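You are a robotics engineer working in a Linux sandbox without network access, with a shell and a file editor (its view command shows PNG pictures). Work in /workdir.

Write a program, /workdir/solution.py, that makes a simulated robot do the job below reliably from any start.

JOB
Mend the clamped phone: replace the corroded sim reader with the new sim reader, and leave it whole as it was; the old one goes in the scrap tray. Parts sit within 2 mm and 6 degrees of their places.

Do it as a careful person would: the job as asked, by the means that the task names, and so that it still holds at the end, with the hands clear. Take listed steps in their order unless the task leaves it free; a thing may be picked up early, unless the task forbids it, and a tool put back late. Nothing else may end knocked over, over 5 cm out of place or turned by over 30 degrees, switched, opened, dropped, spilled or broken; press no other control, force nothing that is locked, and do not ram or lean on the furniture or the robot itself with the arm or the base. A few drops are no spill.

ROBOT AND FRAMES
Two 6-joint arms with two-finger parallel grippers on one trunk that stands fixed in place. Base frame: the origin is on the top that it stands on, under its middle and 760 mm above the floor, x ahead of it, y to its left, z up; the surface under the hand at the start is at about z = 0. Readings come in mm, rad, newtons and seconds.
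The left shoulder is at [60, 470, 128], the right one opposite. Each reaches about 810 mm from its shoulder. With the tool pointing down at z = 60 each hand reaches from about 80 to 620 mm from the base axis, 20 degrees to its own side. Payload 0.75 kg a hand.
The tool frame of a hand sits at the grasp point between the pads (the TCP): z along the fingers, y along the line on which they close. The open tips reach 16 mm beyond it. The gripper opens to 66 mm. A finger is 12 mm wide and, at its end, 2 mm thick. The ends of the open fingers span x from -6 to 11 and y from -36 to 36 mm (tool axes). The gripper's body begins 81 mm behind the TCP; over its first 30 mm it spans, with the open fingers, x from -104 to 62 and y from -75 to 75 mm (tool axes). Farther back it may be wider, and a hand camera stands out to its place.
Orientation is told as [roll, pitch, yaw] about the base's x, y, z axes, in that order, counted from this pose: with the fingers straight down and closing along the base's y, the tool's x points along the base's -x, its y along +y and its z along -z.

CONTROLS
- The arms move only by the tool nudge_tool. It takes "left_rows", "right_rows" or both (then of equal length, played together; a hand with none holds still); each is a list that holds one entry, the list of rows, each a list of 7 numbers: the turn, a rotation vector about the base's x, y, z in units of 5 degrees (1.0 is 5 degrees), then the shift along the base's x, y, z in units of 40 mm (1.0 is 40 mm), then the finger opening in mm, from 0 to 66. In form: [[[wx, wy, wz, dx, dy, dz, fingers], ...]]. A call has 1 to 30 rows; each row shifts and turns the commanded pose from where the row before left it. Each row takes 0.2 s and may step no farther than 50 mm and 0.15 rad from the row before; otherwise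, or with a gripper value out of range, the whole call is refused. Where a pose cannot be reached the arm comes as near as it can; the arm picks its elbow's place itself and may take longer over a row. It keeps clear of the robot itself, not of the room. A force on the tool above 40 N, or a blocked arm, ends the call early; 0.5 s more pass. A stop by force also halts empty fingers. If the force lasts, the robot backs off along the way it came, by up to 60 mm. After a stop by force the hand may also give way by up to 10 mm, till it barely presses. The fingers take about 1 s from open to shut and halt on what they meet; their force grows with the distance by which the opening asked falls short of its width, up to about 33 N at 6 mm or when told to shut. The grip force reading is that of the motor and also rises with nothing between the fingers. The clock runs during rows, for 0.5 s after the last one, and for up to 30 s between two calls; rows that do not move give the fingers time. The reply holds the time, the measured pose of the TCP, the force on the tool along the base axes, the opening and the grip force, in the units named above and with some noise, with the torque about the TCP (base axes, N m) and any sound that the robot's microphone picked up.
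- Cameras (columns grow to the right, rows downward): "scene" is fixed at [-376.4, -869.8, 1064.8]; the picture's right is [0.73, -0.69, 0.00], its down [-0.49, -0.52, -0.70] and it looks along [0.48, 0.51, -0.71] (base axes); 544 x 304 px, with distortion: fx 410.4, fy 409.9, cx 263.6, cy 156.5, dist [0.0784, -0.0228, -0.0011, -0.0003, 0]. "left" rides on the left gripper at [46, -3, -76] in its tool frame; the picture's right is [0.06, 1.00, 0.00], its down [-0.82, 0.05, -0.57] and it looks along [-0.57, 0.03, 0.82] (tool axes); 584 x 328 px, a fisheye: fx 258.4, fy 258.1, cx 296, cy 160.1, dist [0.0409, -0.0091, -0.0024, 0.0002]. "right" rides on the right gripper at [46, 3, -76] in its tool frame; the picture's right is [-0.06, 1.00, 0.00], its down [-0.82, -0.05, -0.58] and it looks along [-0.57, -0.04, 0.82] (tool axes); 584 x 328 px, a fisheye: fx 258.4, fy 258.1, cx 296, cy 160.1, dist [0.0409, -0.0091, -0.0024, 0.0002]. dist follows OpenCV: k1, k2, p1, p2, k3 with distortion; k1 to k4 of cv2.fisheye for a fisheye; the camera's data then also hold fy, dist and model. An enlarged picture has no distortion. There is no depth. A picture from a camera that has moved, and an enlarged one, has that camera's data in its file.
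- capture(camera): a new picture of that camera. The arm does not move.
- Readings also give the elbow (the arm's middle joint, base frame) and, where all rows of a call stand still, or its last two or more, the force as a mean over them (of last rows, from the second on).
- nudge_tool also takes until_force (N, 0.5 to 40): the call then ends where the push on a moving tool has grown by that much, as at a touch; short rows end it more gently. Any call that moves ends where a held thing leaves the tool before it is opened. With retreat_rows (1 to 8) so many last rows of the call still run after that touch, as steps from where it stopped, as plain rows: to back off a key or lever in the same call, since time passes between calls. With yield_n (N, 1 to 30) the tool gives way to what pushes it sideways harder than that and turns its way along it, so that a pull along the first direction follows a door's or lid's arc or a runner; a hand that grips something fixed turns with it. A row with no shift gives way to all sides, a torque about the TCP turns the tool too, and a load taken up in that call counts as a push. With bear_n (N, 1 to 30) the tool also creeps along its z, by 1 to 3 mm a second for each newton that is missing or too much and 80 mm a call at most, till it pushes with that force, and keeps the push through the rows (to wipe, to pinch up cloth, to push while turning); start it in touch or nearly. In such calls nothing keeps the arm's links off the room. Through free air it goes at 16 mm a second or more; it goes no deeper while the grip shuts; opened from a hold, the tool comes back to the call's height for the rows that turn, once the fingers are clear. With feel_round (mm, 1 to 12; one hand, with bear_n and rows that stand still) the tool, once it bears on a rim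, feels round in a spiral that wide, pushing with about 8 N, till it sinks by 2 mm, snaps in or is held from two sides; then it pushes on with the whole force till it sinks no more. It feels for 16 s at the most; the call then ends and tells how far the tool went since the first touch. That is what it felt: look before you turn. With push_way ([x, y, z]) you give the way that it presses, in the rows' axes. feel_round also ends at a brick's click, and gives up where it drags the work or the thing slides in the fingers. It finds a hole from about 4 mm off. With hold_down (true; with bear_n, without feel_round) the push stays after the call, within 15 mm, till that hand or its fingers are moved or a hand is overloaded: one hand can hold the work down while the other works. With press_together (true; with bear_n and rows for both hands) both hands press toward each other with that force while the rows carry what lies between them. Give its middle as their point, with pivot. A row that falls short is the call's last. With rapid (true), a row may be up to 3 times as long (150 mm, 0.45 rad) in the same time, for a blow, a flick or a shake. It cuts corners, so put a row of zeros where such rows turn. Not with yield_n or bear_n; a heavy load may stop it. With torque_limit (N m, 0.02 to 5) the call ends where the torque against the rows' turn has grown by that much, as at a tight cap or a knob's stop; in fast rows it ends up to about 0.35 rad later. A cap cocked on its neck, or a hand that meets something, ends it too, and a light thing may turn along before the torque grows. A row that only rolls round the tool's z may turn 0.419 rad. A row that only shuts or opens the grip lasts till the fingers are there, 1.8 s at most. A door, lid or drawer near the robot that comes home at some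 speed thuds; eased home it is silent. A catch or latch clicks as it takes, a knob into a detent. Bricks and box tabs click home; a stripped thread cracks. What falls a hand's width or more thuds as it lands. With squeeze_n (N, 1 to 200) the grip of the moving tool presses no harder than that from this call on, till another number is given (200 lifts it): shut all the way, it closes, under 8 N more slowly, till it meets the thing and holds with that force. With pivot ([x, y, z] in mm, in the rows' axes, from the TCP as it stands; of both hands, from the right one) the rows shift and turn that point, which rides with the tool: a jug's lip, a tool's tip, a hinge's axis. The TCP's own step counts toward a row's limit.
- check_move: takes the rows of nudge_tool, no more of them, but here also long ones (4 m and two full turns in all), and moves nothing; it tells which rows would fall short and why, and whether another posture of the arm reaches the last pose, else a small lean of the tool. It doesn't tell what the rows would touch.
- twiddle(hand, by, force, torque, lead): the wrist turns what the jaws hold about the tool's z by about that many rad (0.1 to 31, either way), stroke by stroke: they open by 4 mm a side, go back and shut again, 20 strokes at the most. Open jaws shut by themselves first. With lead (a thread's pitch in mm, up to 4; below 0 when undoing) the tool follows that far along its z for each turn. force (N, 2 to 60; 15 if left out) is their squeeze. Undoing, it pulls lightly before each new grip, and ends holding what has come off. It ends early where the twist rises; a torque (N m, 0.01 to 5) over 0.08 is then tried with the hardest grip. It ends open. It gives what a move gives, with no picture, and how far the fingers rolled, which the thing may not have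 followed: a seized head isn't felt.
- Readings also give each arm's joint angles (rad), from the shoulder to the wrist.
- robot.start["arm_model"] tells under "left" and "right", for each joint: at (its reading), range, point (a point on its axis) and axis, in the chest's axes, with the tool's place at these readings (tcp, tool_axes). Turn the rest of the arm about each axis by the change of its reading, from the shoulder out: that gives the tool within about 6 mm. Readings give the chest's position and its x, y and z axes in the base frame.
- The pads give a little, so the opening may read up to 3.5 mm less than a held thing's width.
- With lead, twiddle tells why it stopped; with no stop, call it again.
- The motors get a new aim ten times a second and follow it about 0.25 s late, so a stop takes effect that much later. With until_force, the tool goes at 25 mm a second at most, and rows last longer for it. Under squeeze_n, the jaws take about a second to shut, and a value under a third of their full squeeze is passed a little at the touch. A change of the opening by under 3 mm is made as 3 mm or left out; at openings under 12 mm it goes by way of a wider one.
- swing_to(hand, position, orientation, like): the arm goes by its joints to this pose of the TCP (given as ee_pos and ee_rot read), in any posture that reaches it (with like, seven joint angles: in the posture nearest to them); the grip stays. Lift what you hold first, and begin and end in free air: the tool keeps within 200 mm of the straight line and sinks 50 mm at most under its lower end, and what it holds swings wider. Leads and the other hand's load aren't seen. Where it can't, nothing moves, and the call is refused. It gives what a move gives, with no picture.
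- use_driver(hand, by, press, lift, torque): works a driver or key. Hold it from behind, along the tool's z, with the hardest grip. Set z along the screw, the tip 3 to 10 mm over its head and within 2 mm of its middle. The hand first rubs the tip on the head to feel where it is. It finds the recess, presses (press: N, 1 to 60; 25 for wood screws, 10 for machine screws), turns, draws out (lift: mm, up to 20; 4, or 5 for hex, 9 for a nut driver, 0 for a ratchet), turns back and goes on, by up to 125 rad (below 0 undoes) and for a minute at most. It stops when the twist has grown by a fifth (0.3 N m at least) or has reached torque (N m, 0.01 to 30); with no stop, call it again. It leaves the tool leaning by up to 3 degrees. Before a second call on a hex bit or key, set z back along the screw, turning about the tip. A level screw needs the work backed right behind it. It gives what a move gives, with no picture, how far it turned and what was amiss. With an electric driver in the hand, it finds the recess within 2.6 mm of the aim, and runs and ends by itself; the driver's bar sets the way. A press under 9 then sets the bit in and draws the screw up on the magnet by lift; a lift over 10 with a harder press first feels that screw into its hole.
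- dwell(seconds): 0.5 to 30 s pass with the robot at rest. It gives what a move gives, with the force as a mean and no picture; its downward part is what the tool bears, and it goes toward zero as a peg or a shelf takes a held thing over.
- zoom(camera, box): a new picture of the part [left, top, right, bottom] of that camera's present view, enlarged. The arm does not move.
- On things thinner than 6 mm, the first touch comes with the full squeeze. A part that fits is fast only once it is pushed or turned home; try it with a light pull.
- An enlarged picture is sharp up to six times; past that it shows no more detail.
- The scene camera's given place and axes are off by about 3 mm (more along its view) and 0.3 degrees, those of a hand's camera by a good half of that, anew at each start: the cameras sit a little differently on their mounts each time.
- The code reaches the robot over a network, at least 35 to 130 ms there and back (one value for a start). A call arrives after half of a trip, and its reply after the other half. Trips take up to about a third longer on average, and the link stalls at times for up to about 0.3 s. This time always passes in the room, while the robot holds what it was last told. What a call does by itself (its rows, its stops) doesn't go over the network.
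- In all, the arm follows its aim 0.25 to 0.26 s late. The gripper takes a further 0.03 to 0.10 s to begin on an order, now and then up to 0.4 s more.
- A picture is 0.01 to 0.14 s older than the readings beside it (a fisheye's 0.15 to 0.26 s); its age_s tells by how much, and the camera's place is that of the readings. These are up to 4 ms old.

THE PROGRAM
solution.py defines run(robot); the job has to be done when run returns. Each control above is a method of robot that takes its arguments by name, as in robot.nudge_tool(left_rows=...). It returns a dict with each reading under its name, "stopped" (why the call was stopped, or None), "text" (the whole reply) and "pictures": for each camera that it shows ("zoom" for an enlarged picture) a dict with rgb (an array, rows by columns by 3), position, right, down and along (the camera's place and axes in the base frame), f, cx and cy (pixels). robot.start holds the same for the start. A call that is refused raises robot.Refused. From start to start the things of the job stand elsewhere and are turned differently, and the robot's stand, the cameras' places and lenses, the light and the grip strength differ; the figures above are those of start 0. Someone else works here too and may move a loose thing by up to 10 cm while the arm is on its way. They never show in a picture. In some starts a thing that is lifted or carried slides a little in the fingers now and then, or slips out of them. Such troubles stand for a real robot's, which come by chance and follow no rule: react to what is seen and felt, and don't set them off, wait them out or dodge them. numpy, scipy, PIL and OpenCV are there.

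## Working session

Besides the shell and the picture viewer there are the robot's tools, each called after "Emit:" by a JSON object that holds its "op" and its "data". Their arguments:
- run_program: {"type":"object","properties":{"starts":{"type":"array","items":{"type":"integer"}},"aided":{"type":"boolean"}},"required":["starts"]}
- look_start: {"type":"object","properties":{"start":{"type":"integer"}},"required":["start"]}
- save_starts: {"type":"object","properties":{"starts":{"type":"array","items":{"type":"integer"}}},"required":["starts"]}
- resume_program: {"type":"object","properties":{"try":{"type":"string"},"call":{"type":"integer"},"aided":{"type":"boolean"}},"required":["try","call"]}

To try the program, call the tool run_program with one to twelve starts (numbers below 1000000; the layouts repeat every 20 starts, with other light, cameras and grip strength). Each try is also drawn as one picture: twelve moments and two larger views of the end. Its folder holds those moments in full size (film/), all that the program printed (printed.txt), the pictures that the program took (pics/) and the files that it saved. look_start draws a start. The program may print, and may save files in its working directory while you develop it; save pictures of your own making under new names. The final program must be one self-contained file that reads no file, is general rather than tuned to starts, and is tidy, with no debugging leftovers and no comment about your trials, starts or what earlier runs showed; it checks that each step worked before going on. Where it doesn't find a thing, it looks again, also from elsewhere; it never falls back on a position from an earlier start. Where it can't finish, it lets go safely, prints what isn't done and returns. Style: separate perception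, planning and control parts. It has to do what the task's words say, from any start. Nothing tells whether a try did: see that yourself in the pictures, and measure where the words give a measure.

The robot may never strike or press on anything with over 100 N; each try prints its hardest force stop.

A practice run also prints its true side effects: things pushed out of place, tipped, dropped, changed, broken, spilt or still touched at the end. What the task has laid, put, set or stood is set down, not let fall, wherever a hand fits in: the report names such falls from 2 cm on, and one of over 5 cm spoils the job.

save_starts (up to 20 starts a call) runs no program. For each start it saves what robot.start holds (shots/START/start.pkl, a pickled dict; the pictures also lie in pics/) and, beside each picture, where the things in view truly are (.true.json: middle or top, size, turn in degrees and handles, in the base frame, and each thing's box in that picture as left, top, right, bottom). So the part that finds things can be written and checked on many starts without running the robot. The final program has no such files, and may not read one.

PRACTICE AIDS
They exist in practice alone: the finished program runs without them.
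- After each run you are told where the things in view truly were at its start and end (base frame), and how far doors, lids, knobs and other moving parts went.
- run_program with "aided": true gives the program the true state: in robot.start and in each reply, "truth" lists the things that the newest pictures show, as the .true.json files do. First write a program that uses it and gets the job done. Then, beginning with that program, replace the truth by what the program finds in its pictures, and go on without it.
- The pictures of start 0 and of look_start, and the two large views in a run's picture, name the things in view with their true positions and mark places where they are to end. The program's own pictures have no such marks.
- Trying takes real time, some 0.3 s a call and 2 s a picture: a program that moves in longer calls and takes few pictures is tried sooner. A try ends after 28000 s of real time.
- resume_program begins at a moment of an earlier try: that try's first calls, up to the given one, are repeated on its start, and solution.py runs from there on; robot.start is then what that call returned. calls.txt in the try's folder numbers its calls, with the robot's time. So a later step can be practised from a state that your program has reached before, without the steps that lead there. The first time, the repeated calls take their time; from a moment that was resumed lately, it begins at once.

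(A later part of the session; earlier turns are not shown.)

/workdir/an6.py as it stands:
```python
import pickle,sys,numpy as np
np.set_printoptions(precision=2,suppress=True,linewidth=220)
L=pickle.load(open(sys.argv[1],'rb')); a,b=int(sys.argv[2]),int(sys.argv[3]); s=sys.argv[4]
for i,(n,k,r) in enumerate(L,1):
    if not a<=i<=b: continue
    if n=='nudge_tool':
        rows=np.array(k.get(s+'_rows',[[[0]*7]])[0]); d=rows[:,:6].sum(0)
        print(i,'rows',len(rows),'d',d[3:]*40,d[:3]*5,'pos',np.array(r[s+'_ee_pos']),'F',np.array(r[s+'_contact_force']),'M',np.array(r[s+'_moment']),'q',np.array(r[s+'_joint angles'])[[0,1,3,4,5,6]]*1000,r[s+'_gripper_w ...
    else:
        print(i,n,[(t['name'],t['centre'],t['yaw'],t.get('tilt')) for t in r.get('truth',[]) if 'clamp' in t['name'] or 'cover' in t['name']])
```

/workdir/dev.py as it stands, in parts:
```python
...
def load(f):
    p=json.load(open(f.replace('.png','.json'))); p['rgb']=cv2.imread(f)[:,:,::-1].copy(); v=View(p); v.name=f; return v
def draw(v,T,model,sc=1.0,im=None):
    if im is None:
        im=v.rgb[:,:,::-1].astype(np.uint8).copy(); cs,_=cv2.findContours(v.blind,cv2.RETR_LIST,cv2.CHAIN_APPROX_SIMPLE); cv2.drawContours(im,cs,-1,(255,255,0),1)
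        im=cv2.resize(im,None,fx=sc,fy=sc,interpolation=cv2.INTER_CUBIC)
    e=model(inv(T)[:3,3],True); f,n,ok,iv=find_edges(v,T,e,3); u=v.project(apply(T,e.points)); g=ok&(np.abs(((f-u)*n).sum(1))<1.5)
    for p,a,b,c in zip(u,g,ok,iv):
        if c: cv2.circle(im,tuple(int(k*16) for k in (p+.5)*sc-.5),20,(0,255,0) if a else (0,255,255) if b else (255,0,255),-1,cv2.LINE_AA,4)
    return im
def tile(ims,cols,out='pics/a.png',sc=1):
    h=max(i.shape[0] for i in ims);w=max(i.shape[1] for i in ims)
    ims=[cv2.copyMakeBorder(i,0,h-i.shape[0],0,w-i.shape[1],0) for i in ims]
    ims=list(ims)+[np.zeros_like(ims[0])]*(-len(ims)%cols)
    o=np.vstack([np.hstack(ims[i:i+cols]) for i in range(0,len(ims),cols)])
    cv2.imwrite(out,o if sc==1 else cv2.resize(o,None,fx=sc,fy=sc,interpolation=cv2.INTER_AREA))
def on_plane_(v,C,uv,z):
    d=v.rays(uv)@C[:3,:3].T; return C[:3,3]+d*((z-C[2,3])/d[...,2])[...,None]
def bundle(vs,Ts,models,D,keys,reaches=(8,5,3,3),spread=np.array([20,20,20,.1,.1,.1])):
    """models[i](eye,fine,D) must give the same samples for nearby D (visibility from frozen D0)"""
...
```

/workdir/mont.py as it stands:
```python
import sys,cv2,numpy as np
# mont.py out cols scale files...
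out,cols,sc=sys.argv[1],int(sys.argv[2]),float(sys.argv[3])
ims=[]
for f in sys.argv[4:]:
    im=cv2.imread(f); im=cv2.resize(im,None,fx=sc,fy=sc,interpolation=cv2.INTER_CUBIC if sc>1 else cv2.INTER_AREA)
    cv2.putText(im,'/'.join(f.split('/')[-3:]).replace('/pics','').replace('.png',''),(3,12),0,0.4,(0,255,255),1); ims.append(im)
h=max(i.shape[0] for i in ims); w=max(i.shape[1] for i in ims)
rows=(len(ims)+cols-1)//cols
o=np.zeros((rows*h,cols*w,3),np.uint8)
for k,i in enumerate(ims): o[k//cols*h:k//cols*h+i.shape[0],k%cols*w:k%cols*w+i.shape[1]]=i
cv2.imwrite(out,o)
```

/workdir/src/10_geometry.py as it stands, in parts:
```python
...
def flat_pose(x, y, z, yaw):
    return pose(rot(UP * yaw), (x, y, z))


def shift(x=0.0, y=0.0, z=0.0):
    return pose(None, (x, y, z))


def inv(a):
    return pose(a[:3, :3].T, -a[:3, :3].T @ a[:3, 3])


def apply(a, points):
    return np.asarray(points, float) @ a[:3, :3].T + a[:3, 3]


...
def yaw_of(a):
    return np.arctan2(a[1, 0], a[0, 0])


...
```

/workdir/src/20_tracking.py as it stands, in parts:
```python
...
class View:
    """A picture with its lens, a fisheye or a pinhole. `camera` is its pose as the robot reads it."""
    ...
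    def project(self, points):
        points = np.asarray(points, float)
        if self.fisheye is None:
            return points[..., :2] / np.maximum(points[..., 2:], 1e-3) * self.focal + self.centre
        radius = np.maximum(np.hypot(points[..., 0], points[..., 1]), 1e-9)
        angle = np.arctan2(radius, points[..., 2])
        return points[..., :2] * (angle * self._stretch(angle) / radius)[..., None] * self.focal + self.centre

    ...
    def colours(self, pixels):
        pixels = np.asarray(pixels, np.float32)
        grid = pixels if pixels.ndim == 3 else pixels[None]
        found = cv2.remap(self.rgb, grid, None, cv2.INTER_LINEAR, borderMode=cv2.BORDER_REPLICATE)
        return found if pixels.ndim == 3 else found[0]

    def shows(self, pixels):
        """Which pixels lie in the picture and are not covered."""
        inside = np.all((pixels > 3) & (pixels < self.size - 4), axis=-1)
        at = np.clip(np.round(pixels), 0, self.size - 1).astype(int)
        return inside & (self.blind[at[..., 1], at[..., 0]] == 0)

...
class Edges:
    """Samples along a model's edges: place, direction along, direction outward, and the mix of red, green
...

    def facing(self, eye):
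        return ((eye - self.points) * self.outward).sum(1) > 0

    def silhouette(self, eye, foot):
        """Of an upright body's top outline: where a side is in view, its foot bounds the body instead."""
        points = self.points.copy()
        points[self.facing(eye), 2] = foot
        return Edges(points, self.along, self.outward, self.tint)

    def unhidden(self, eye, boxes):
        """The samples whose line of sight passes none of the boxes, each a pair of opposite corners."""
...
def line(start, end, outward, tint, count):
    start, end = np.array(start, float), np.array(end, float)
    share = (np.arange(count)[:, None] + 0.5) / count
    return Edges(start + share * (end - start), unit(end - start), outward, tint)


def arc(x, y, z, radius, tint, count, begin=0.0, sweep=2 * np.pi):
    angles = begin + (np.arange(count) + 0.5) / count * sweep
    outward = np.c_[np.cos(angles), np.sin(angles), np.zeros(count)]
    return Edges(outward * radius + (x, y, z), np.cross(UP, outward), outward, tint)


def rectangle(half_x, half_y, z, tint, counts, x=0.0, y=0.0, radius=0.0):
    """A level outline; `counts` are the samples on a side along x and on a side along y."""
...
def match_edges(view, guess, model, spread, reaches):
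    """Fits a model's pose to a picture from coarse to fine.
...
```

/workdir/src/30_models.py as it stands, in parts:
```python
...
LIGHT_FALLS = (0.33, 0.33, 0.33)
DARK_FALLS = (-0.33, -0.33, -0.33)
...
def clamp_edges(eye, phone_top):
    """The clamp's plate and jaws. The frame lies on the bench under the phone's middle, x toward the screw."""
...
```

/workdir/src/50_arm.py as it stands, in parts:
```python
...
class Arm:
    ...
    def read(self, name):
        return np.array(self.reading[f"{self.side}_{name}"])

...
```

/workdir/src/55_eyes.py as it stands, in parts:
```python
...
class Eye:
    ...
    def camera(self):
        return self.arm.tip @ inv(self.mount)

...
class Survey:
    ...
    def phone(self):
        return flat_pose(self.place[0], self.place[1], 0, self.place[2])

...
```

View /workdir/pics/a.png

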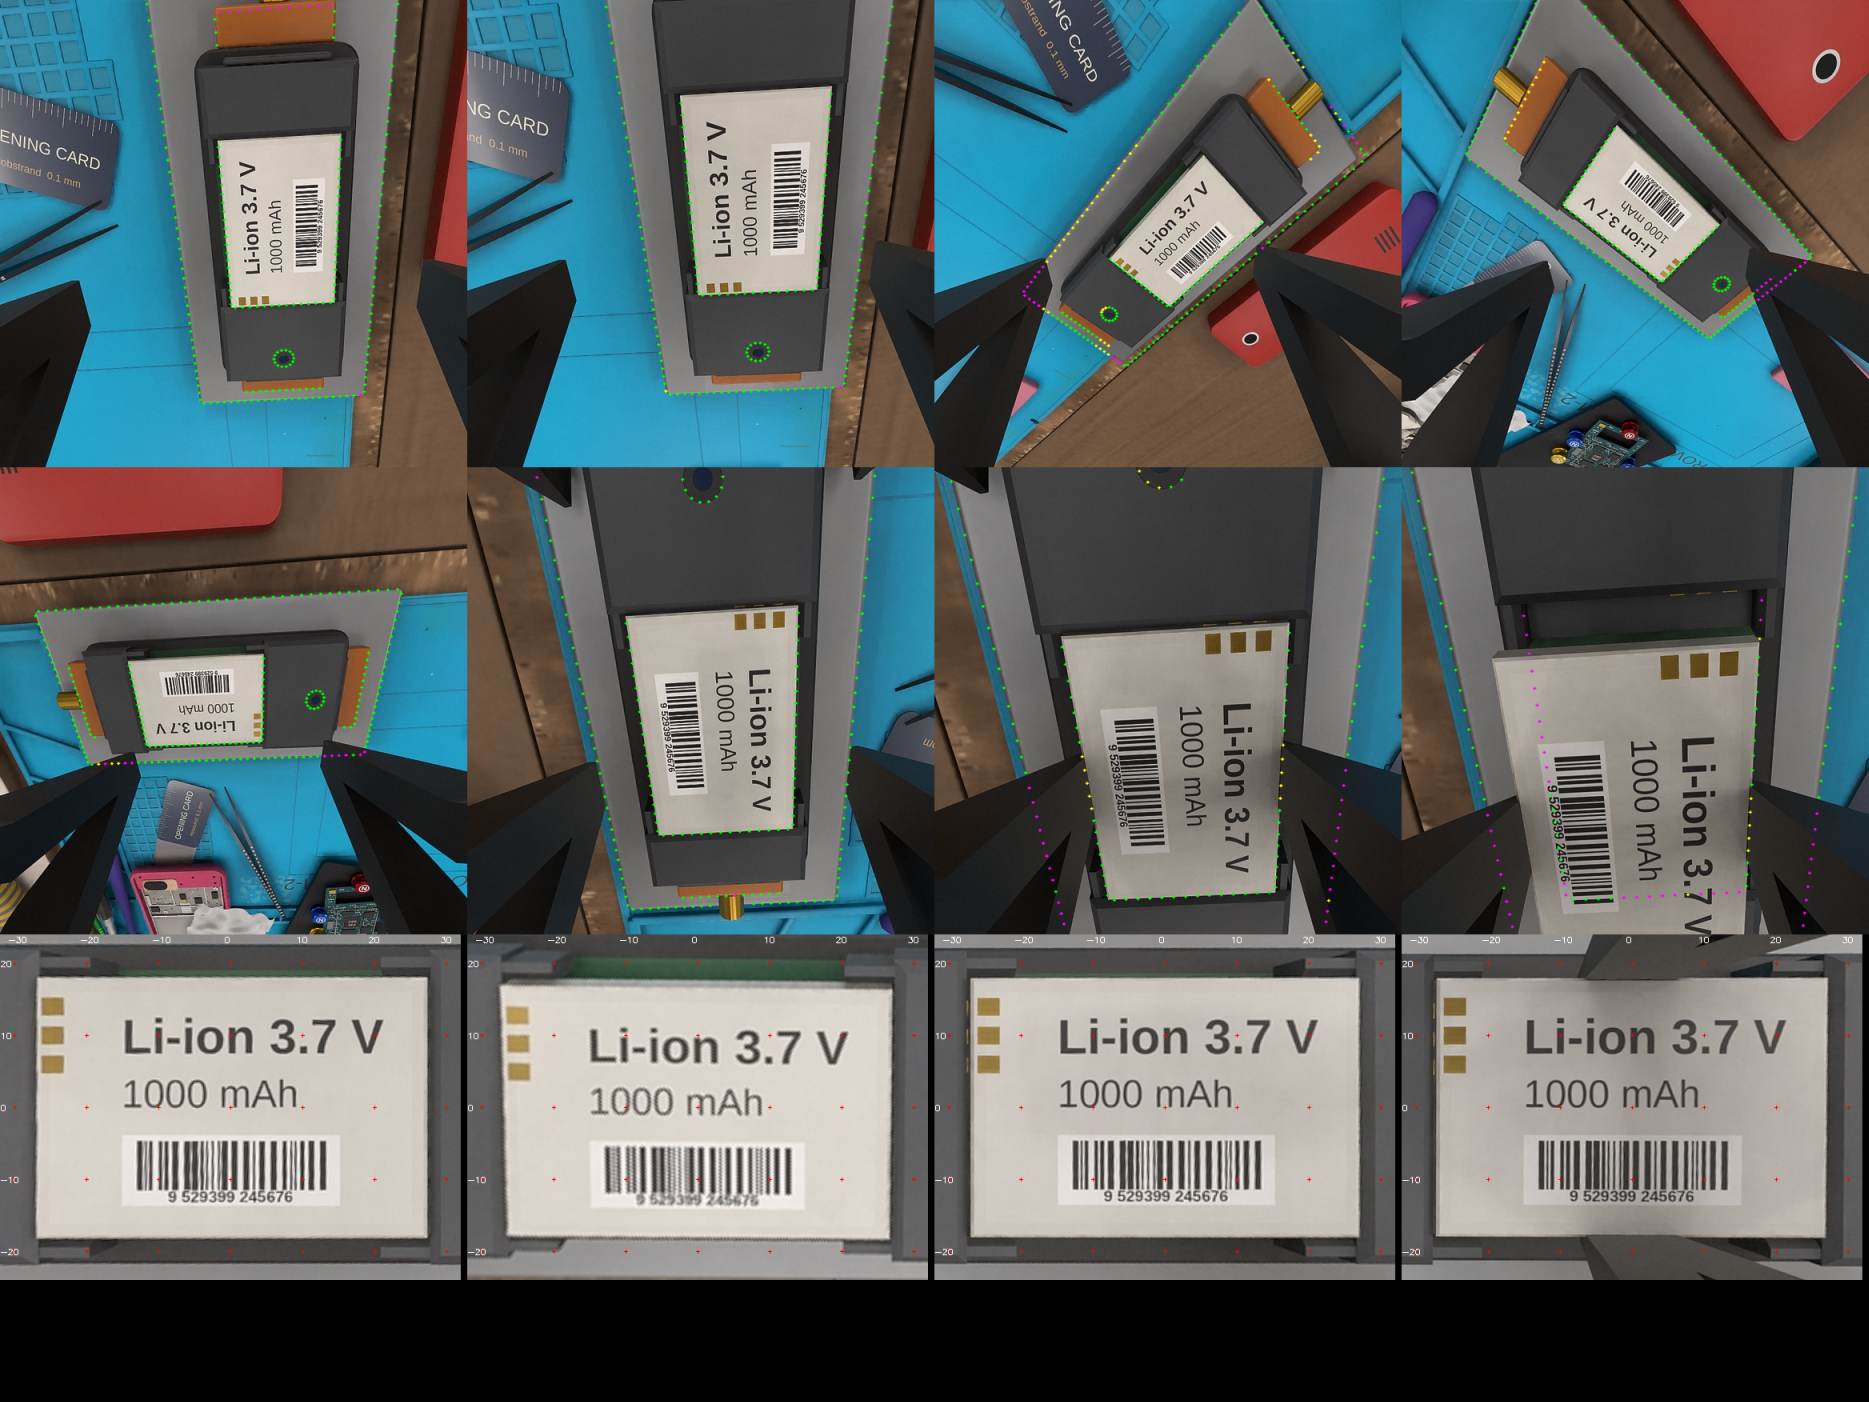

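```bash
cd /workdir && cat > m7.py <<'EOF'
from dev import *
fs,Ts=pickle.load(open('m6.pkl','rb')); sel=[0,1,3,4,5]; vs=[load(fs[i]) for i in sel]; Ts=[Ts[i] for i in sel]
D=dict(hx=27,hy=18,z=36,cx=7.05,cy=0,gx=-24.7,gw=1.5,gh=1.2,gy=10,gp=4,gz=36.02)
def model(eye,fine,D):
    e=clamp_edges(eye,36)+arc(-42.05,0,36.15,3.68,DARK_FALLS,14)
    r=rectangle(D['hx'],D['hy'],D['z'],LIGHT_FALLS,(20,14),x=D['cx'],y=D['cy']); e+=r[~r.facing(eye)]
    for i in(-1,0,1): e+=rectangle(D['gw'],D['gh'],D['z'],(0,0,-1),(2,2),x=D['cx']+D['gx'],y=D['cy']+D['gy']+i*D['gp'])
    return e
bundle(vs,Ts,model,D,'hx hy z cx cy gx gw gh gy gp'.split(),reaches=(5,4,3,3))
# new reader
fs=['runs/017_start7/pics/%03d_zoom.png'%i for i in (13,14,16,17,20,21,23,24,26,28,34,35,40,41)]
vs=[load(f) for f in fs]; Ts=[]
def blob(v,mask,z):
    n,lab,st,_=cv2.connectedComponentsWithStats(mask.astype(np.uint8)); k=1+st[1:,4].argmax()
    ys,xs=np.nonzero(lab==k); W=on_plane_(v,v.camera,np.c_[xs,ys],z)
    (cx,cy),(w,h),a=cv2.minAreaRect(W[:,:2].astype(np.float32)); a=np.radians(a+(90 if h>w else 0))
    if np.sin(a)>0: a+=np.pi
    return flat_pose(cx,cy,0,a)
D=dict(hx=10,hy=8,z=4.6,pp=4.7,py=2.9,pw=1.05,ph=1.7,pz=4.62,kx=28,ky=23,kz=-8,lx=9.6,ly=7.6)
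def model(eye,fine,D):
    r=rectangle(D['hx'],D['hy'],D['z']-.4,(-1,1,0),(12,10)); e=r[~r.facing(eye)]
    if fine:
      for i in(-1,0,1):
        for s in(-1,1): e+=rectangle(D['pw'],D['ph'],D['pz'],DARK_FALLS,(2,3),x=i*D['pp'],y=s*D['py'])
    r=rectangle(D['kx'],D['ky'],D['kz'],(1,-.5,-.5),(16,12),radius=2); e+=r[~r.facing(eye)]
    return e
for v in vs:
    c=v.rgb; P=blob(v,(c[...,0]>130)&(c[...,1]>.8*c[...,0])&(c[...,2]<1.1*c[...,0]),21)@shift(0,0,16.4)
    m=match_edges(v,inv(v.camera)@P,lambda e,f:model(e,f,D),[5,5,5,.05,.05,.05],(20,12,8,6,4,4,3)); Ts.append(m.pose); print(v.name,m.agreeing,round(m.share,2),inv(m.pose)[:3,3],inv(inv(v.camera)@P)[:3,3])
Ts=bundle(vs,Ts,model,D,'hy pp py pw ph pz kx ky kz'.split(),reaches=(8,6,4,4,3,3))
tile([draw(vs[i],Ts[i],lambda e,f:model(e,f,D)) for i in (2,3,7,9,10,13)],3)
EOF
python3 m7.py
```

```text
hx=27.13(0.02), hy=18.14(0.01), z=35.49(0.07), cx=7.22(0.03), cy=-0.08(0.02), gx=-24.77(0.02), gw=1.52(0.01), gh=1.24(0.01), gy=10.11(0.02), gp=4.04(0.02) med res 0.243
runs/017_start7/pics/013_zoom.png 126 1.0 [-42.91  -9.09 218.26] [-38.64  -1.49 217.6 ]
runs/017_start7/pics/014_zoom.png 119 0.95 [-44.61  -7.75 217.92] [-40.26  -1.19 217.7 ]
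runs/017_start7/pics/016_zoom.png 126 1.0 [-29.88 -10.93 160.45] [-26.79  -5.77 157.2 ]
runs/017_start7/pics/017_zoom.png 71 0.76 [-30.05  -9.36 157.41] [-27.03  -5.74 157.1 ]
runs/017_start7/pics/020_zoom.png 138 1.0 [-41.02  -7.   128.51] [-38.55  -3.16 126.4 ]
runs/017_start7/pics/021_zoom.png 78 0.74 [-41.29  -5.86 126.61] [-38.92  -3.29 125.9 ]
runs/017_start7/pics/023_zoom.png 126 1.0 [-42.09  -8.89 112.42] [-39.32  -4.95 109.5 ]
runs/017_start7/pics/024_zoom.png 77 0.73 [-41.98  -7.74 109.94] [-39.92  -5.29 109.4 ]
runs/017_start7/pics/026_zoom.png 132 1.0 [ -7.56 -48.57 137.23] [ -6.47 -44.01 137.5 ]
runs/017_start7/pics/028_zoom.png 70 0.74 [ -8.58 -45.52 137.37] [ -6.18 -43.73 137.5 ]
runs/017_start7/pics/034_zoom.png 126 1.0 [-74.55  -9.17 111.96] [-73.83  -2.69 111.7 ]
runs/017_start7/pics/035_zoom.png 93 0.8 [-74.43  -7.55 110.98] [-73.52  -2.19 111.8 ]
runs/017_start7/pics/040_zoom.png 110 1.0 [ 41.84 -28.82 145.96] [ 40.99 -23.25 145.7 ]
runs/017_start7/pics/041_zoom.png 70 0.79 [ 42.79 -29.25 144.49] [ 41.24 -24.19 145.7 ]
hy=8.04(0.01), pp=4.74(0.00), py=2.84(0.00), pw=0.97(0.00), ph=1.66(0.00), pz=4.54(0.02), kx=27.78(0.03), ky=22.87(0.02), kz=-8.16(0.06) med res 0.093
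```

View /workdir/pics/a.png

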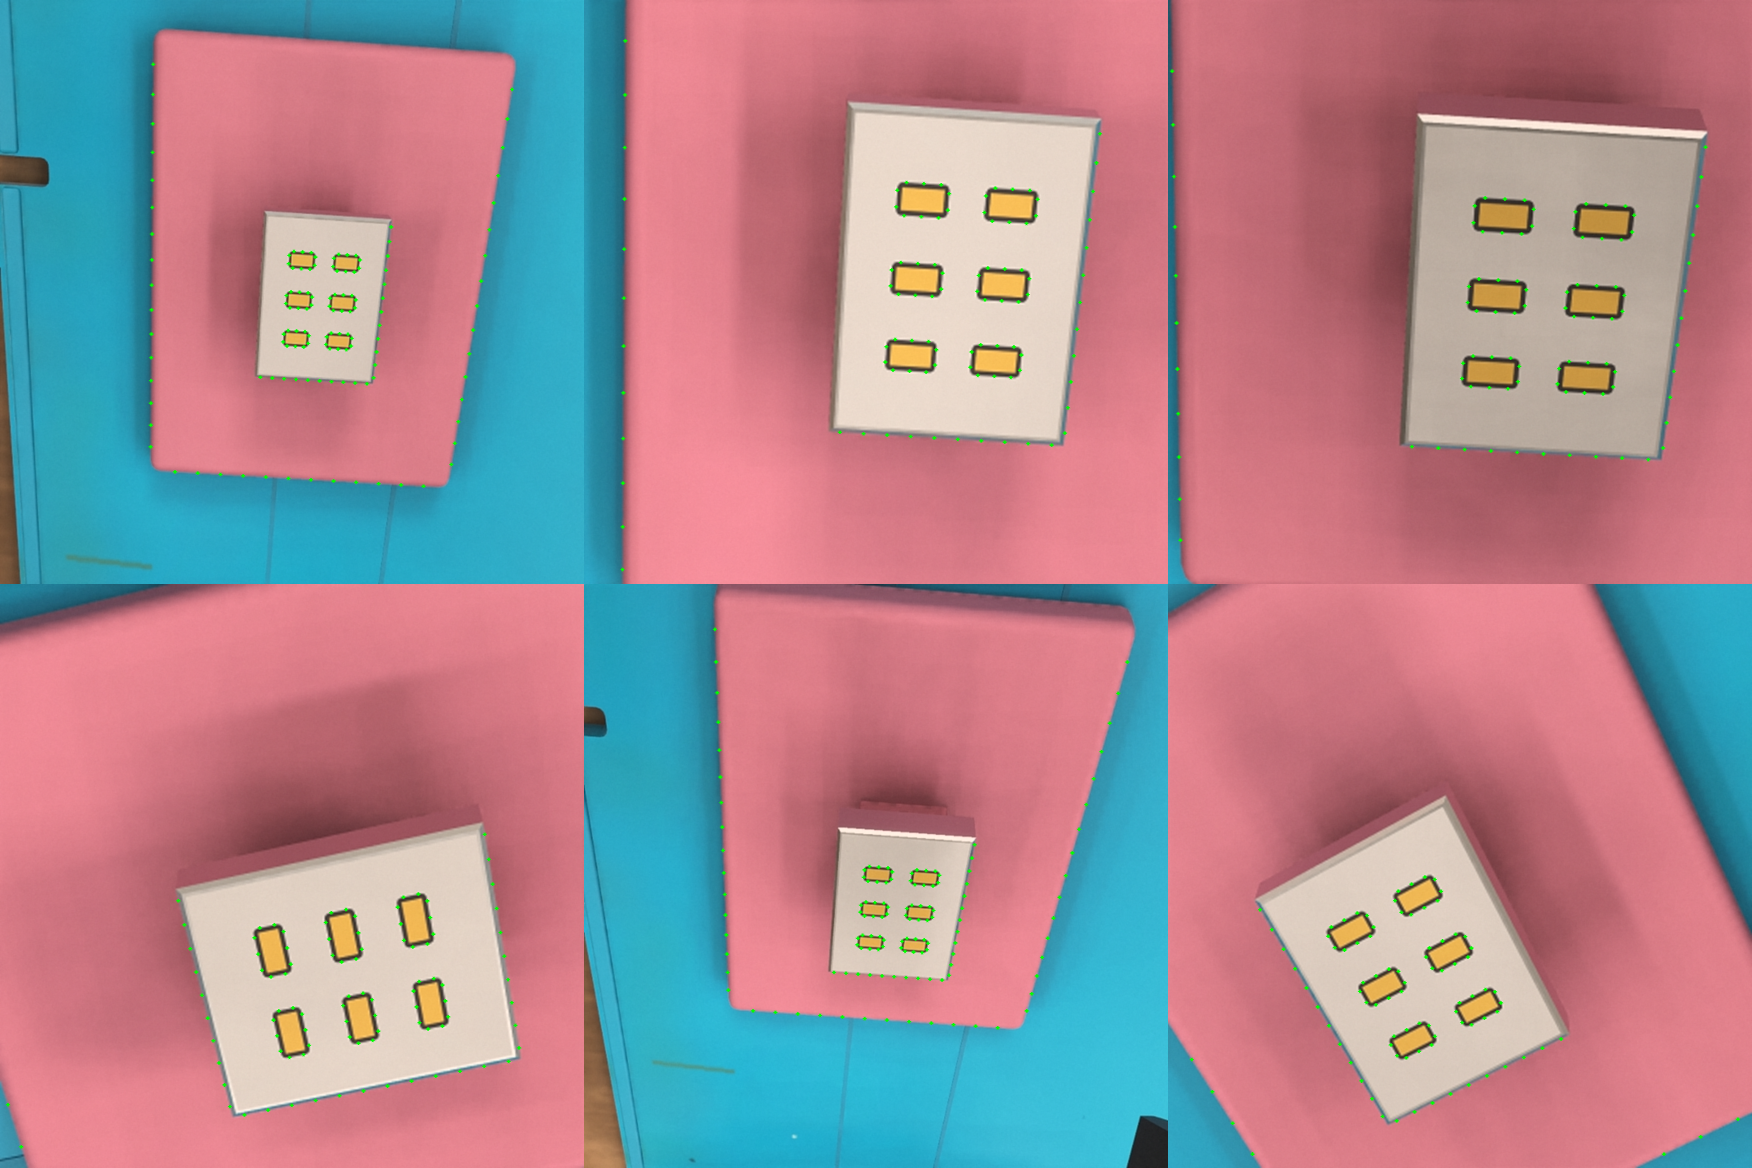

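```bash
cd /workdir
cat > m8.py <<'EOF'
from dev import *
fs=['runs/017_start7/pics/%03d_zoom.png'%i for i in (52,55,57,60)]; vs=[load(f) for f in fs]
D=dict(hx=40,hy=30,z=16,r=7)
def model(eye,fine,D): 
    r=rectangle(D['hx'],D['hy'],D['z'],(.5,.5,-1),(20,14),radius=D['r']); return r
Ts=[]
for v in vs:
    T=inv(v.camera)@flat_pose(335,-188,13,np.radians(-98))
    m=match_edges(v,T,lambda e,f:model(e,f,D),[10,10,3,.02,.02,.1],(80,60,40,30,20,12,8,6,4,3)); Ts.append(m.pose); print(m.share,(v.camera@m.pose)[:3,3])
Ts=bundle(vs,Ts,model,D,['hy','r'],reaches=(8,6,4,3))
tile([draw(v,T,lambda e,f:model(e,f,D)) for v,T in zip(vs,Ts)],4,sc=.7)
for f in ('runs/017_start7/pics/016_zoom.png',):
    c=load(f).rgb; print(c[100,300],c[300,260],c[30,30])
EOF
python3 m8.py; python3 an6.py runs/011_start0/log.pkl 28 48 left | cut -c1-260; python3 - <<'EOF'
import pickle
L=pickle.load(open('/workdir/runs/011_start0/log.pkl','rb'))
for i,(n,k,r) in enumerate(L):
    if k.get('bear_n') or 'heard' in r['text']: print(i,n,{a:b for a,b in k.items() if 'rows' not in a},list(r.keys()),r['text'][-700:])
EOF
```

```text
0.9122807017543859 [ 338.99 -185.12   13.17]
0.8888888888888888 [ 339.92 -184.27   15.01]
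0.8875 [ 338.56 -185.22   12.93]
0.9 [ 336.62 -183.23   13.99]
hy=29.96(0.02), r=8.30(0.05) med res 0.090
[214. 124. 133.] [123. 102.  92.] [ 39. 159. 183.]
28 rows 1 d [0 0 0] [0 0 0] pos [298.2  65.   30.5] F [-1.1  4.1 14.3] M [-0.05  0.28 -0.22] q [  873.   305.  2094.  1396.   408. -1878.] 59.0 
29 rows 1 d [0 0 0] [0 0 0] pos [298.2  65.   30.5] F [-2.3  3.4 14.3] M [-0.01  0.32 -0.17] q [  873.   305.  2094.  1398.   408. -1878.] 59.0 
30 rows 1 d [0 0 0] [0 0 0] pos [297.8  65.   30.6] F [-1.7  3.4 14.3] M [-0.07  0.29 -0.18] q [  873.   305.  2094.  1398.   408. -1878.] 59.0 
31 rows 1 d [0 0 0] [0 0 0] pos [297.8  64.9  30.6] F [-0.4  2.7 12.5] M [-0.08  0.28 -0.24] q [  873.   305.  2094.  1398.   408. -1878.] 59.0 
32 rows 1 d [0 0 0] [0 0 0] pos [297.7  64.7  30.6] F [-0.7  3.3 13.6] M [-0.07  0.31 -0.18] q [  873.   305.  2094.  1398.   408. -1878.] 59.0 
33 rows 1 d [0 0 0] [0 0 0] pos [297.7  64.7  30.6] F [-2.   3.2 13.5] M [-0.05  0.28 -0.11] q [  873.   305.  2094.  1398.   408. -1878.] 59.0 
34 rows 1 d [0 0 0] [0 0 0] pos [297.7  64.7  30.5] F [-1.4  3.9 13.4] M [-0.06  0.34 -0.15] q [  873.   305.  2094.  1398.   408. -1878.] 59.0 
35 rows 1 d [0 0 0] [0 0 0] pos [297.7  64.6  30.5] F [-1.1  2.8 13.6] M [-0.09  0.32 -0.14] q [  873.   305.  2094.  1398.   408. -1878.] 59.0 
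36 rows 1 d [0 0 0] [0 0 0] pos [297.7  64.6  30.5] F [-1.2  3.4 13.4] M [-0.06  0.35 -0.15] q [  873.   305.  2094.  1398.   408. -1878.] 59.0 
37 rows 1 d [0 0 0] [0 0 0] pos [297.7  64.6  30.5] F [-1.6  2.9 13.8] M [-0.05  0.32 -0.19] q [  873.   305.  2094.  1400.   408. -1878.] 59.0 
38 rows 1 d [0 0 0] [0 0 0] pos [297.7  64.6  30.5] F [-1.5  4.6 13.3] M [-0.02  0.4  -0.12] q [  873.   307.  2094.  1400.   408. -1878.] 59.0 
39 capture [('clamped keypad phone', [293.0, 9.0, 19.0], -90.0, 0), ('battery cover', [297.0, -50.0, 67.0], -90.0, 1)]
40 rows 1 d [0 0 0] [0 0 0] pos [297.7  64.5  30.5] F [-0.6  3.  14.4] M [-0.12  0.36 -0.12] q [  873.   307.  2094.  1400.   408. -1878.] 59.0 
41 rows 1 d [0 0 0] [0 0 0] pos [297.7  64.5  30.5] F [-1.6  3.1 12.8] M [-0.1   0.28 -0.12] q [  874.   307.  2094.  1400.   407. -1878.] 59.0 
42 rows 1 d [0 0 0] [0 0 0] pos [297.7  64.5  30.5] F [-0.9  1.3 12.2] M [-0.08  0.28 -0.12] q [  874.   307.  2094.  1400.   407. -1878.] 59.0 
43 rows 1 d [0 0 0] [0 0 0] pos [297.7  64.5  30.5] F [-0.8  3.1 12.5] M [-0.06  0.29 -0.09] q [  874.   307.  2094.  1400.   407. -1878.] 59.0 
44 rows 1 d [0 0 0] [0 0 0] pos [297.7  64.5  30.5] F [-1.5  1.8 13.1] M [-0.05  0.29 -0.11] q [  874.   307.  2094.  1400.   407. -1878.] 59.0 
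45 rows 1 d [0 0 0] [0 0 0] pos [297.9  64.1  30.5] F [-1.1  3.2 13. ] M [-0.05  0.34 -0.12] q [  874.   307.  2094.  1400.   407. -1878.] 59.0 
46 rows 1 d [0 0 0] [0 0 0] pos [297.9  64.1  30.5] F [-0.8  2.5 12.8] M [-0.08  0.29 -0.13] q [  874.   307.  2094.  1400.   407. -1878.] 59.0 
47 rows 1 d [0 0 0] [0 0 0] pos [297.9  64.1  30.5] F [-1.8  3.  13.8] M [-0.03  0.3  -0.07] q [  874.   307.  2094.  1400.   407. -1878.] 59.0 
48 rows 1 d [0 0 0] [0 0 0] pos [297.9  64.1  30.5] F [-1.   2.8 13.4] M [-0.1   0.31 -0.1 ] q [  874.   307.  2094.  1400.   407. -1878.] 59.0 
17 nudge_tool {'bear_n': 12, 'push_way': [0, 0, -1], 'hold_down': True} ['stopped', 'text', 'clock', 'left_ee_pos', 'left_ee_rot', 'left_contact_force', 'left_mean force', 'left_still pressing with', 'left_moment', 'left_gripper_width', 'left_finger_force', 'left_joint angles', 'left_elbow', 'right_ee_pos', 'right_ee_rot', 'right_contact_force', 'right_mean force', 'right_moment', 'right_gripper_width', 'right_finger_force', 'right_joint angles', 'right_elbow', "left joints allow a turn about the tool's z of", 'chest position', 'chest axes', 'truth'] with: 12
left_moment: [-0.03, 0.28, -0.05]
left_gripper_width: 59.0
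left_finger_force: 0.1
left_joint angles: [0.873, 0.304, 0.0, 2.096, 1.389, 0.408, -1.871]
left_elbow: [154.0, 357.9, 395.9]
right_ee_pos: [305.5, -123.4, 145.2]
right_ee_rot: [0.065, -0.007, -1.52]
right_contact_force: [2.9, 6.2, -0.7]
right_mean force: [3.92, 6.45, -0.8]
right_moment: [0.13, -0.08, 0.02]
right_gripper_width: 65.9
right_finger_force: 0.1
right_joint angles: [0.981, 0.223, 0.0, 1.557, -0.058, 1.328, 2.512]
right_elbow: [129.0, -366.0, 407.1]
left joints allow a turn about the tool's z of: [1.047, -4.887]
chest position: [0.1, -0.1, 127.9]
chest axes: [[1.0, 0.0, 0.0001], [0.0, 1.0, 0.0], [-0.0001, 0.0, 1.0]]
31 nudge_tool {} ['stopped', 'text', 'clock', 'left_ee_pos', 'left_ee_rot', 'left_contact_force', 'left_mean force', 'left_still pressing with', 'left_moment', 'left_gripper_width', 'left_finger_force', 'left_joint angles', 'left_elbow', 'right_ee_pos', 'right_ee_rot', 'right_contact_force', 'right_mean force', 'right_moment', 'right_gripper_width', 'right_finger_force', 'right_joint angles', 'right_elbow', "right joints allow a turn about the tool's z of", 'chest position', 'chest axes', 'heard', 'truth'] _moment: [-0.07, 0.31, -0.18]
left_gripper_width: 59.0
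left_finger_force: 0.3
left_joint angles: [0.873, 0.305, 0.0, 2.094, 1.398, 0.408, -1.878]
left_elbow: [155.0, 357.1, 396.0]
right_ee_pos: [293.6, 0.9, 45.9]
right_ee_rot: [0.051, -0.016, -1.484]
right_contact_force: [-0.4, 2.4, -6.6]
right_mean force: [0.03, 2.06, -6.99]
right_moment: [0.17, -0.11, -0.09]
right_gripper_width: 46.8
right_finger_force: 32.9
right_joint angles: [1.129, 0.675, 0.0, 1.164, -0.052, 1.292, 2.625]
right_elbow: [160.2, -258.1, 324.9]
right joints allow a turn about the tool's z of: [0.349, -5.585]
chest position: [0.1, -0.1, 127.9]
chest axes: [[1.0, 0.0, 0.0001], [0.0, 1.0, 0.0], [-0.0001, 0.0, 1.0]]
heard: pop
```

```bash
cd /workdir && mkdir -p old && cp -r src old/src_v1 && cat > src/30_models.py <<'EOF'


# ======================================================================================================
# Perception: models of the things
# ======================================================================================================
# A thing's frame lies in the middle of its underside, x along its length. The phone's frame lies on the
# bench under its middle, x toward the speaker and the clamp's screw.

RED_FALLS = (1, -1, 0)
GREEN_FALLS = (-0.6, 1.2, -0.6)
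ORANGE_FALLS = (1, 0, -1)
YELLOW_FALLS = (0.5, 0.5, -1)
GOLD_FALLS = (1, 0, -0.5)
GOLD_ON_WHITE = (0, 0, -1)
GREY_ON_BLUE = (1.5, 0, -0.5)
BLACK_ON_GREEN = (0, -1.3, 0)
LIGHT_FALLS = (0.4, 0.4, 0.2)
DARK_FALLS = (-0.33, -0.33, -0.33)

BAY = 7.08
PLATE_TOP = 13.4


def finger_edges(opening):
    """The fingers' outline, in the frame of the point between their tips."""
    sides = []
    for s in (-1, 1):
        pad = s * (opening / 2 - 0.05)
        sides.append(line((4, pad, 0), (-4, pad, 0), (0, -s, 0), DARK_FALLS, 12)
                     + line((-5.36, pad + 0.1 * s, -1), (-12.1, pad + 2 * s, -20), (-1, -s, 0), DARK_FALLS, 12)
                     + line((5.19, pad + 2.08 * s, -1), (8.75, pad + 11.1 * s, -20), (1, 0.3 * s, 1), DARK_FALLS, 12))
    return sides[0] + sides[1]


def finger_bodies(opening):
    """The corners of a wedge round each finger, in the same frame."""
    corners = np.array([(x + flare * up, opening / 2 + y + lean * up, -up) for up in (0, 60)
                        for x, flare in ((5, 0.22), (-5, -0.37)) for y, lean in ((0, 0.09), (1.7, 0.52))])
    return [corners, corners * (1, -1, 1)]


def phone_edges(eye, fine):
    """The clamp and the bare phone."""
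    body, screw = ((-56, -24, 13), (56, 24, 24)), ((65, -5, 13), (79, 5, 24))
    blocks = [((-52, -22, 24), (-20, 22, 36)), ((34, -22, 24), (52, 22, 36)),
              ((-20, -21, 24), (-14, 21, 30)), ((28, -21, 24), (34, 21, 30))]
    plate = rectangle(78.15, 36.72, PLATE_TOP, GREY_ON_BLUE, (40, 24))
    edges = plate.unhidden(eye, [body, screw, ((-66, -17.5, 13), (66, 17.5, 25))])
    edges += rectangle(11.45, 9.45, 26.8, BLACK_ON_GREEN, (12, 12), x=BAY).silhouette(eye, 25.05)
    for s in (-1, 1):
        jaw = rectangle(4.6, 16.67, 24.3, ORANGE_FALLS, (3, 12), x=s * 60.65)
        edges += jaw[~jaw.facing(eye) & (jaw.outward[:, 0] * s > -0.5)].unhidden(eye, [body, screw])
        edges += line((-10, s * 20.05, 25.05), (24, s * 20.05, 25.05), (0, s, 0), GREEN_FALLS, 14)
        for x in (-5, 0, 5) if fine else ():
            edges += rectangle(1.05, 0.85, 25.2, GOLD_FALLS, (2, 2), x=BAY + x, y=4 * s)
    return edges.unhidden(eye, blocks) + arc(-42.05, 0, 36.15, 3.68, DARK_FALLS, 14)


def cover_edges(eye, fine):
    edges = rectangle(56.0, 23.78, 13.9, RED_FALLS, (36, 16), radius=5.8).silhouette(eye, 0.0)
    edges += arc(-42.36, 0, 14.15, 5.05, (0, 0.7, 0.7), 16)
    for i in range(4) if fine else ():
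        edges += rectangle(0.57, 6.06, 13.9, (-1, 0, 0), (1, 4), x=41.96 + (i - 1.5) * 2.43)
    return edges


def battery_edges(eye, fine):
    outline = rectangle(27.08, 18.08, 5.8, LIGHT_FALLS, (20, 16))
    edges = outline[~outline.facing(eye)]
    for y in (6.05, 10.1, 14.15):
        edges += rectangle(1.52, 1.24, 5.8, GOLD_ON_WHITE, (2, 3), x=-24.73, y=y)
    return edges


def old_reader_edges(eye, fine):
    outline = rectangle(10.03, 8.03, 4.6, (1, 0, -0.3), (12, 12))
    return outline[~outline.facing(eye)]


CONTACTS = [(x, y) for x in (-4.74, 0, 4.74) for y in (-2.84, 2.84)]


def new_reader_edges(eye, fine):
    edges = rectangle(9.75, 7.75, 4.5, LIGHT_FALLS, (3, 3) if fine else (12, 12))
    for x, y in CONTACTS:
        edges += rectangle(0.97, 1.66, 4.55, GOLD_ON_WHITE, (2, 3), x=x, y=y)
    return edges


def tray_edges(eye, fine):
    return rectangle(40, 30, 16, YELLOW_FALLS, (20, 14), radius=8.3).silhouette(eye, 14)


def box_corners(half_x, half_y, foot, top):
    return np.array([(x, y, z) for x in (-half_x, half_x) for y in (-half_y, half_y) for z in (foot, top)], float)
EOF
python3 - <<'EOF'
import re
p='/workdir/src/20_tracking.py'; s=open(p).read()
s=s.replace('''    def facing(self, eye):''','''    def shifted(self, by):
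        return Edges(self.points + by, self.along, self.outward, self.tint)

    def facing(self, eye):''')
open(p,'w').write(s)
EOF
cat > src/40_finding.py <<'EOF'


# ======================================================================================================
# Perception: finding things whose place isn't known
# ======================================================================================================

PATTERN_SCALE = 2.0


def flat_view(view, plane, half_x, half_y, scale):
    """A picture redrawn onto a plane, given in the camera's frame, and which of it was in view."""
    x, y = np.meshgrid(*(np.arange(-half * scale, half * scale + 0.5) / scale for half in (half_x, half_y)))
    points = apply(plane, np.dstack([x, y, np.zeros_like(x)]))
    pixels = view.project(points)
    return view.colours(pixels), view.shows(pixels) & (points[..., 2] > 0)


def is_red(r, g, b):
    return (g < 0.55 * r) & (b < 0.55 * r) & (g < b + 0.15 * r) & (r > 60)


def is_yellow(r, g, b):
    return (b < 0.55 * g) & (g > 0.65 * r) & (g < 1.1 * r) & (r > 80)


def is_pink(r, g, b):
    return (g < 0.8 * r) & (g > 0.4 * r) & (b > 0.97 * g) & (r > 100)


def find_patches(view, plane, reach, has_colour, length, width):
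    """Oblong patches of a colour and a size on a plane, best first, as poses in the plane's frame."""
    picture, shown = flat_view(view, plane, reach, reach, 1.0)
    mask = (has_colour(*picture.transpose(2, 0, 1)) & shown).astype(np.uint8)
    mask = cv2.morphologyEx(mask, cv2.MORPH_OPEN, np.ones((3, 3), np.uint8))
    patches = []
    for outline in cv2.findContours(mask, cv2.RETR_EXTERNAL, cv2.CHAIN_APPROX_SIMPLE)[0]:
        (x, y), sides, angle = cv2.minAreaRect(outline)
        misfit = np.abs(np.log((np.sort(sides) + 1) / (width, length))).max()
        if misfit < 0.35 and cv2.contourArea(outline) > 0.7 * sides[0] * sides[1]:
            yaw = np.radians(angle + (90 if sides[1] > sides[0] else 0))
            patches.append((misfit, flat_pose(x - reach, y - reach, 0, yaw)))
    return [place for _, place in sorted(patches, key=lambda patch: patch[0])]


def find_pattern(view, plane, reach, pattern):
    """The pose on a plane at which a pattern fits the picture best, and how well it does."""
    picture, shown = flat_view(view, plane, reach, reach, PATTERN_SCALE)
    picture = cv2.GaussianBlur(picture, (0, 0), 0.8) * shown[..., None]
    picture += np.random.default_rng(0).normal(0, 3, picture.shape).astype(np.float32)
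    pattern, middle = cv2.GaussianBlur(pattern, (0, 0), 0.8), reach * PATTERN_SCALE
    best = (-1.0, None)
    for degrees in np.arange(0, 360, 5 if pattern.shape[1] > 50 else 9):
        turned = cv2.warpAffine(picture, cv2.getRotationMatrix2D((middle, middle), float(degrees), 1),
                                picture.shape[1::-1], borderMode=cv2.BORDER_REFLECT)
        _, score, _, corner = cv2.minMaxLoc(cv2.matchTemplate(turned, pattern, cv2.TM_CCOEFF_NORMED))
        place = (np.array(corner) + (np.array(pattern.shape[1::-1]) - 1) / 2 - middle) / PATTERN_SCALE
        place = flat_pose(0, 0, 0, np.radians(degrees)) @ shift(*place)
        if score > best[0] and np.abs(place[:2, 3]).max() < reach:
            best = (score, place)
    return best


def new_reader_pattern():
    """The new reader's top: gold contacts on bright metal."""
    x, y = np.meshgrid(*(np.arange(-half * PATTERN_SCALE, half * PATTERN_SCALE + 0.5) / PATTERN_SCALE
                         for half in (9, 7)))
    gold = sum((np.abs(x - at_x) < 0.97) & (np.abs(y - at_y) < 1.66) for at_x, at_y in CONTACTS)
    return np.where(gold[..., None], (150, 115, 55), (200, 195, 190)).astype(np.float32)
EOF
cat > t1.py <<'EOF'
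from dev import *
for n in range(20):
    S=pickle.load(open(f'shots/{n}/start.pkl','rb')); T={t['name']:t for f in glob.glob(f'shots/{n}/pics/*.true.json') for t in json.load(open(f))['things'] if 'centre' in t}
    out=[]
    for side in('left','right'):
        v=View(S['pictures'][side])
        for name,col,L,W,z in(('battery cover',is_red,112,48,34),('scrap tray',is_yellow,80,60,27),('spare part pad',is_pink,56,46,8)):
            P=shift(320,0,z); c=find_patches(v,inv(v.camera)@P,300,col,L,W)
            out.append(','.join('%.0f'%np.linalg.norm((P@k)[:2,3]-T[name]['centre'][:2]) for k in c).ljust(8))
    print(n,*out,S['left_ee_pos'],S['right_ee_pos'])
import time
for i in (13,16,26,34,40):
    v=load('runs/017_start7/pics/%03d_zoom.png'%i); t=time.time()
    for z in (7,20,34):
        P=shift(340,170,z); s,k=find_pattern(v,inv(v.camera)@P,70,new_reader_pattern()); print(i,z,round(s,2),(P@k)[:3,3],np.degrees(yaw_of(k)).round())
    print(time.time()-t)
EOF
python3 t1.py
```

```text
0 19       27       18       17       26       25       [318.3, 152.2, 266.7] [335.3, -109.7, 220.0]
1 18       41       17       24       19       42       [333.8, 113.7, 220.0] [321.6, -143.3, 221.2]
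2 9        16       10       8        10       14       [323.8, 139.2, 220.2] [328.7, -127.1, 220.2]
3          13                11                15       [344.8, 69.5, 219.1] [328.4, -257.6, 221.5]
4 21       25       25       17       18       31       [326.6, 132.1, 248.7] [321.1, -145.4, 220.8]
5 11       29       6        15       11       23       [349.4, 44.9, 218.9] [347.2, -231.8, 221.2]
6 8        9        7        12       10       17       [325.3, 135.3, 220.1] [315.3, -158.2, 220.9]
7 8        20       9        6        7        9        [320.8, 146.0, 219.9] [334.5, -111.0, 219.9]
8 18       14       28       23       5        43       [314.8, 160.3, 273.6] [316.7, -155.0, 220.6]
9          24       14                6        2        [333.3, 114.1, 220.0] [313.3, -163.8, 288.7]
10 9        20       7        19       21       31       [320.3, 149.0, 262.1] [326.9, -131.5, 220.3]
11 8        13                27       24       46       [324.2, 137.7, 220.4] [313.0, -163.0, 221.1]
12 15       31       10       17       14       23       [339.1, 95.3, 219.5] [291.2, -200.3, 276.2]
13 6        15       4        6        5        11       [315.9, 156.8, 220.9] [310.4, -166.7, 241.7]
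14 5        9        8        31       24       52       [346.2, 66.1, 219.2] [359.7, -212.2, 220.9]
15                                                       [345.4, 70.3, 219.4] [362.9, -205.5, 220.3]
16 24       49       16       14       10       18       [370.5, 192.2, 220.9] [316.1, -157.6, 260.3]
17 18       31       15       22       5        37       [314.1, 161.0, 255.7] [312.9, -162.6, 221.3]
18 17       35       21       11       13       17       [335.3, 108.3, 220.1] [331.5, -119.6, 220.0]
19 16       35       9        16                21       [369.8, 192.4, 220.8] [368.2, -195.4, 220.6]
13 7 0.81 [340.5 173.5   7. ] 90.0
13 20 0.83 [340. 176.  20.] 90.0
13 34 0.7 [340.  178.5  34. ] 90.0
2.0487191677093506
16 7 0.79 [342.31 171.38   7.  ] 99.0
16 20 0.8 [341.5 174.   20. ] 90.0
16 34 0.43 [341. 176.  34.] 90.0
2.0448527336120605
26 7 0.75 [348.  172.5   7. ] 90.0
26 20 0.82 [344. 173.  20.] 90.0
26 34 0.47 [339.5 173.   34. ] 90.0
2.047971248626709
34 7 0.63 [343.54 160.44   7.  ] -81.0
34 20 0.78 [342.5 169.5  20. ] 90.0
34 34 0.43 [342. 179.  34.] 90.0
2.0543787479400635
40 7 0.74 [345. 178.   7.] 90.0
40 20 0.81 [343.5 174.   20. ] 90.0
40 34 0.43 [341.5 169.5  34. ] 90.0
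2.055872678756714
```

```bash
cd /workdir && python3 mont.py pics/b.png 5 0.65 $(for n in $(seq 0 19); do ls shots/$n/pics/*left.png; done)
```

```text
(no output)
```

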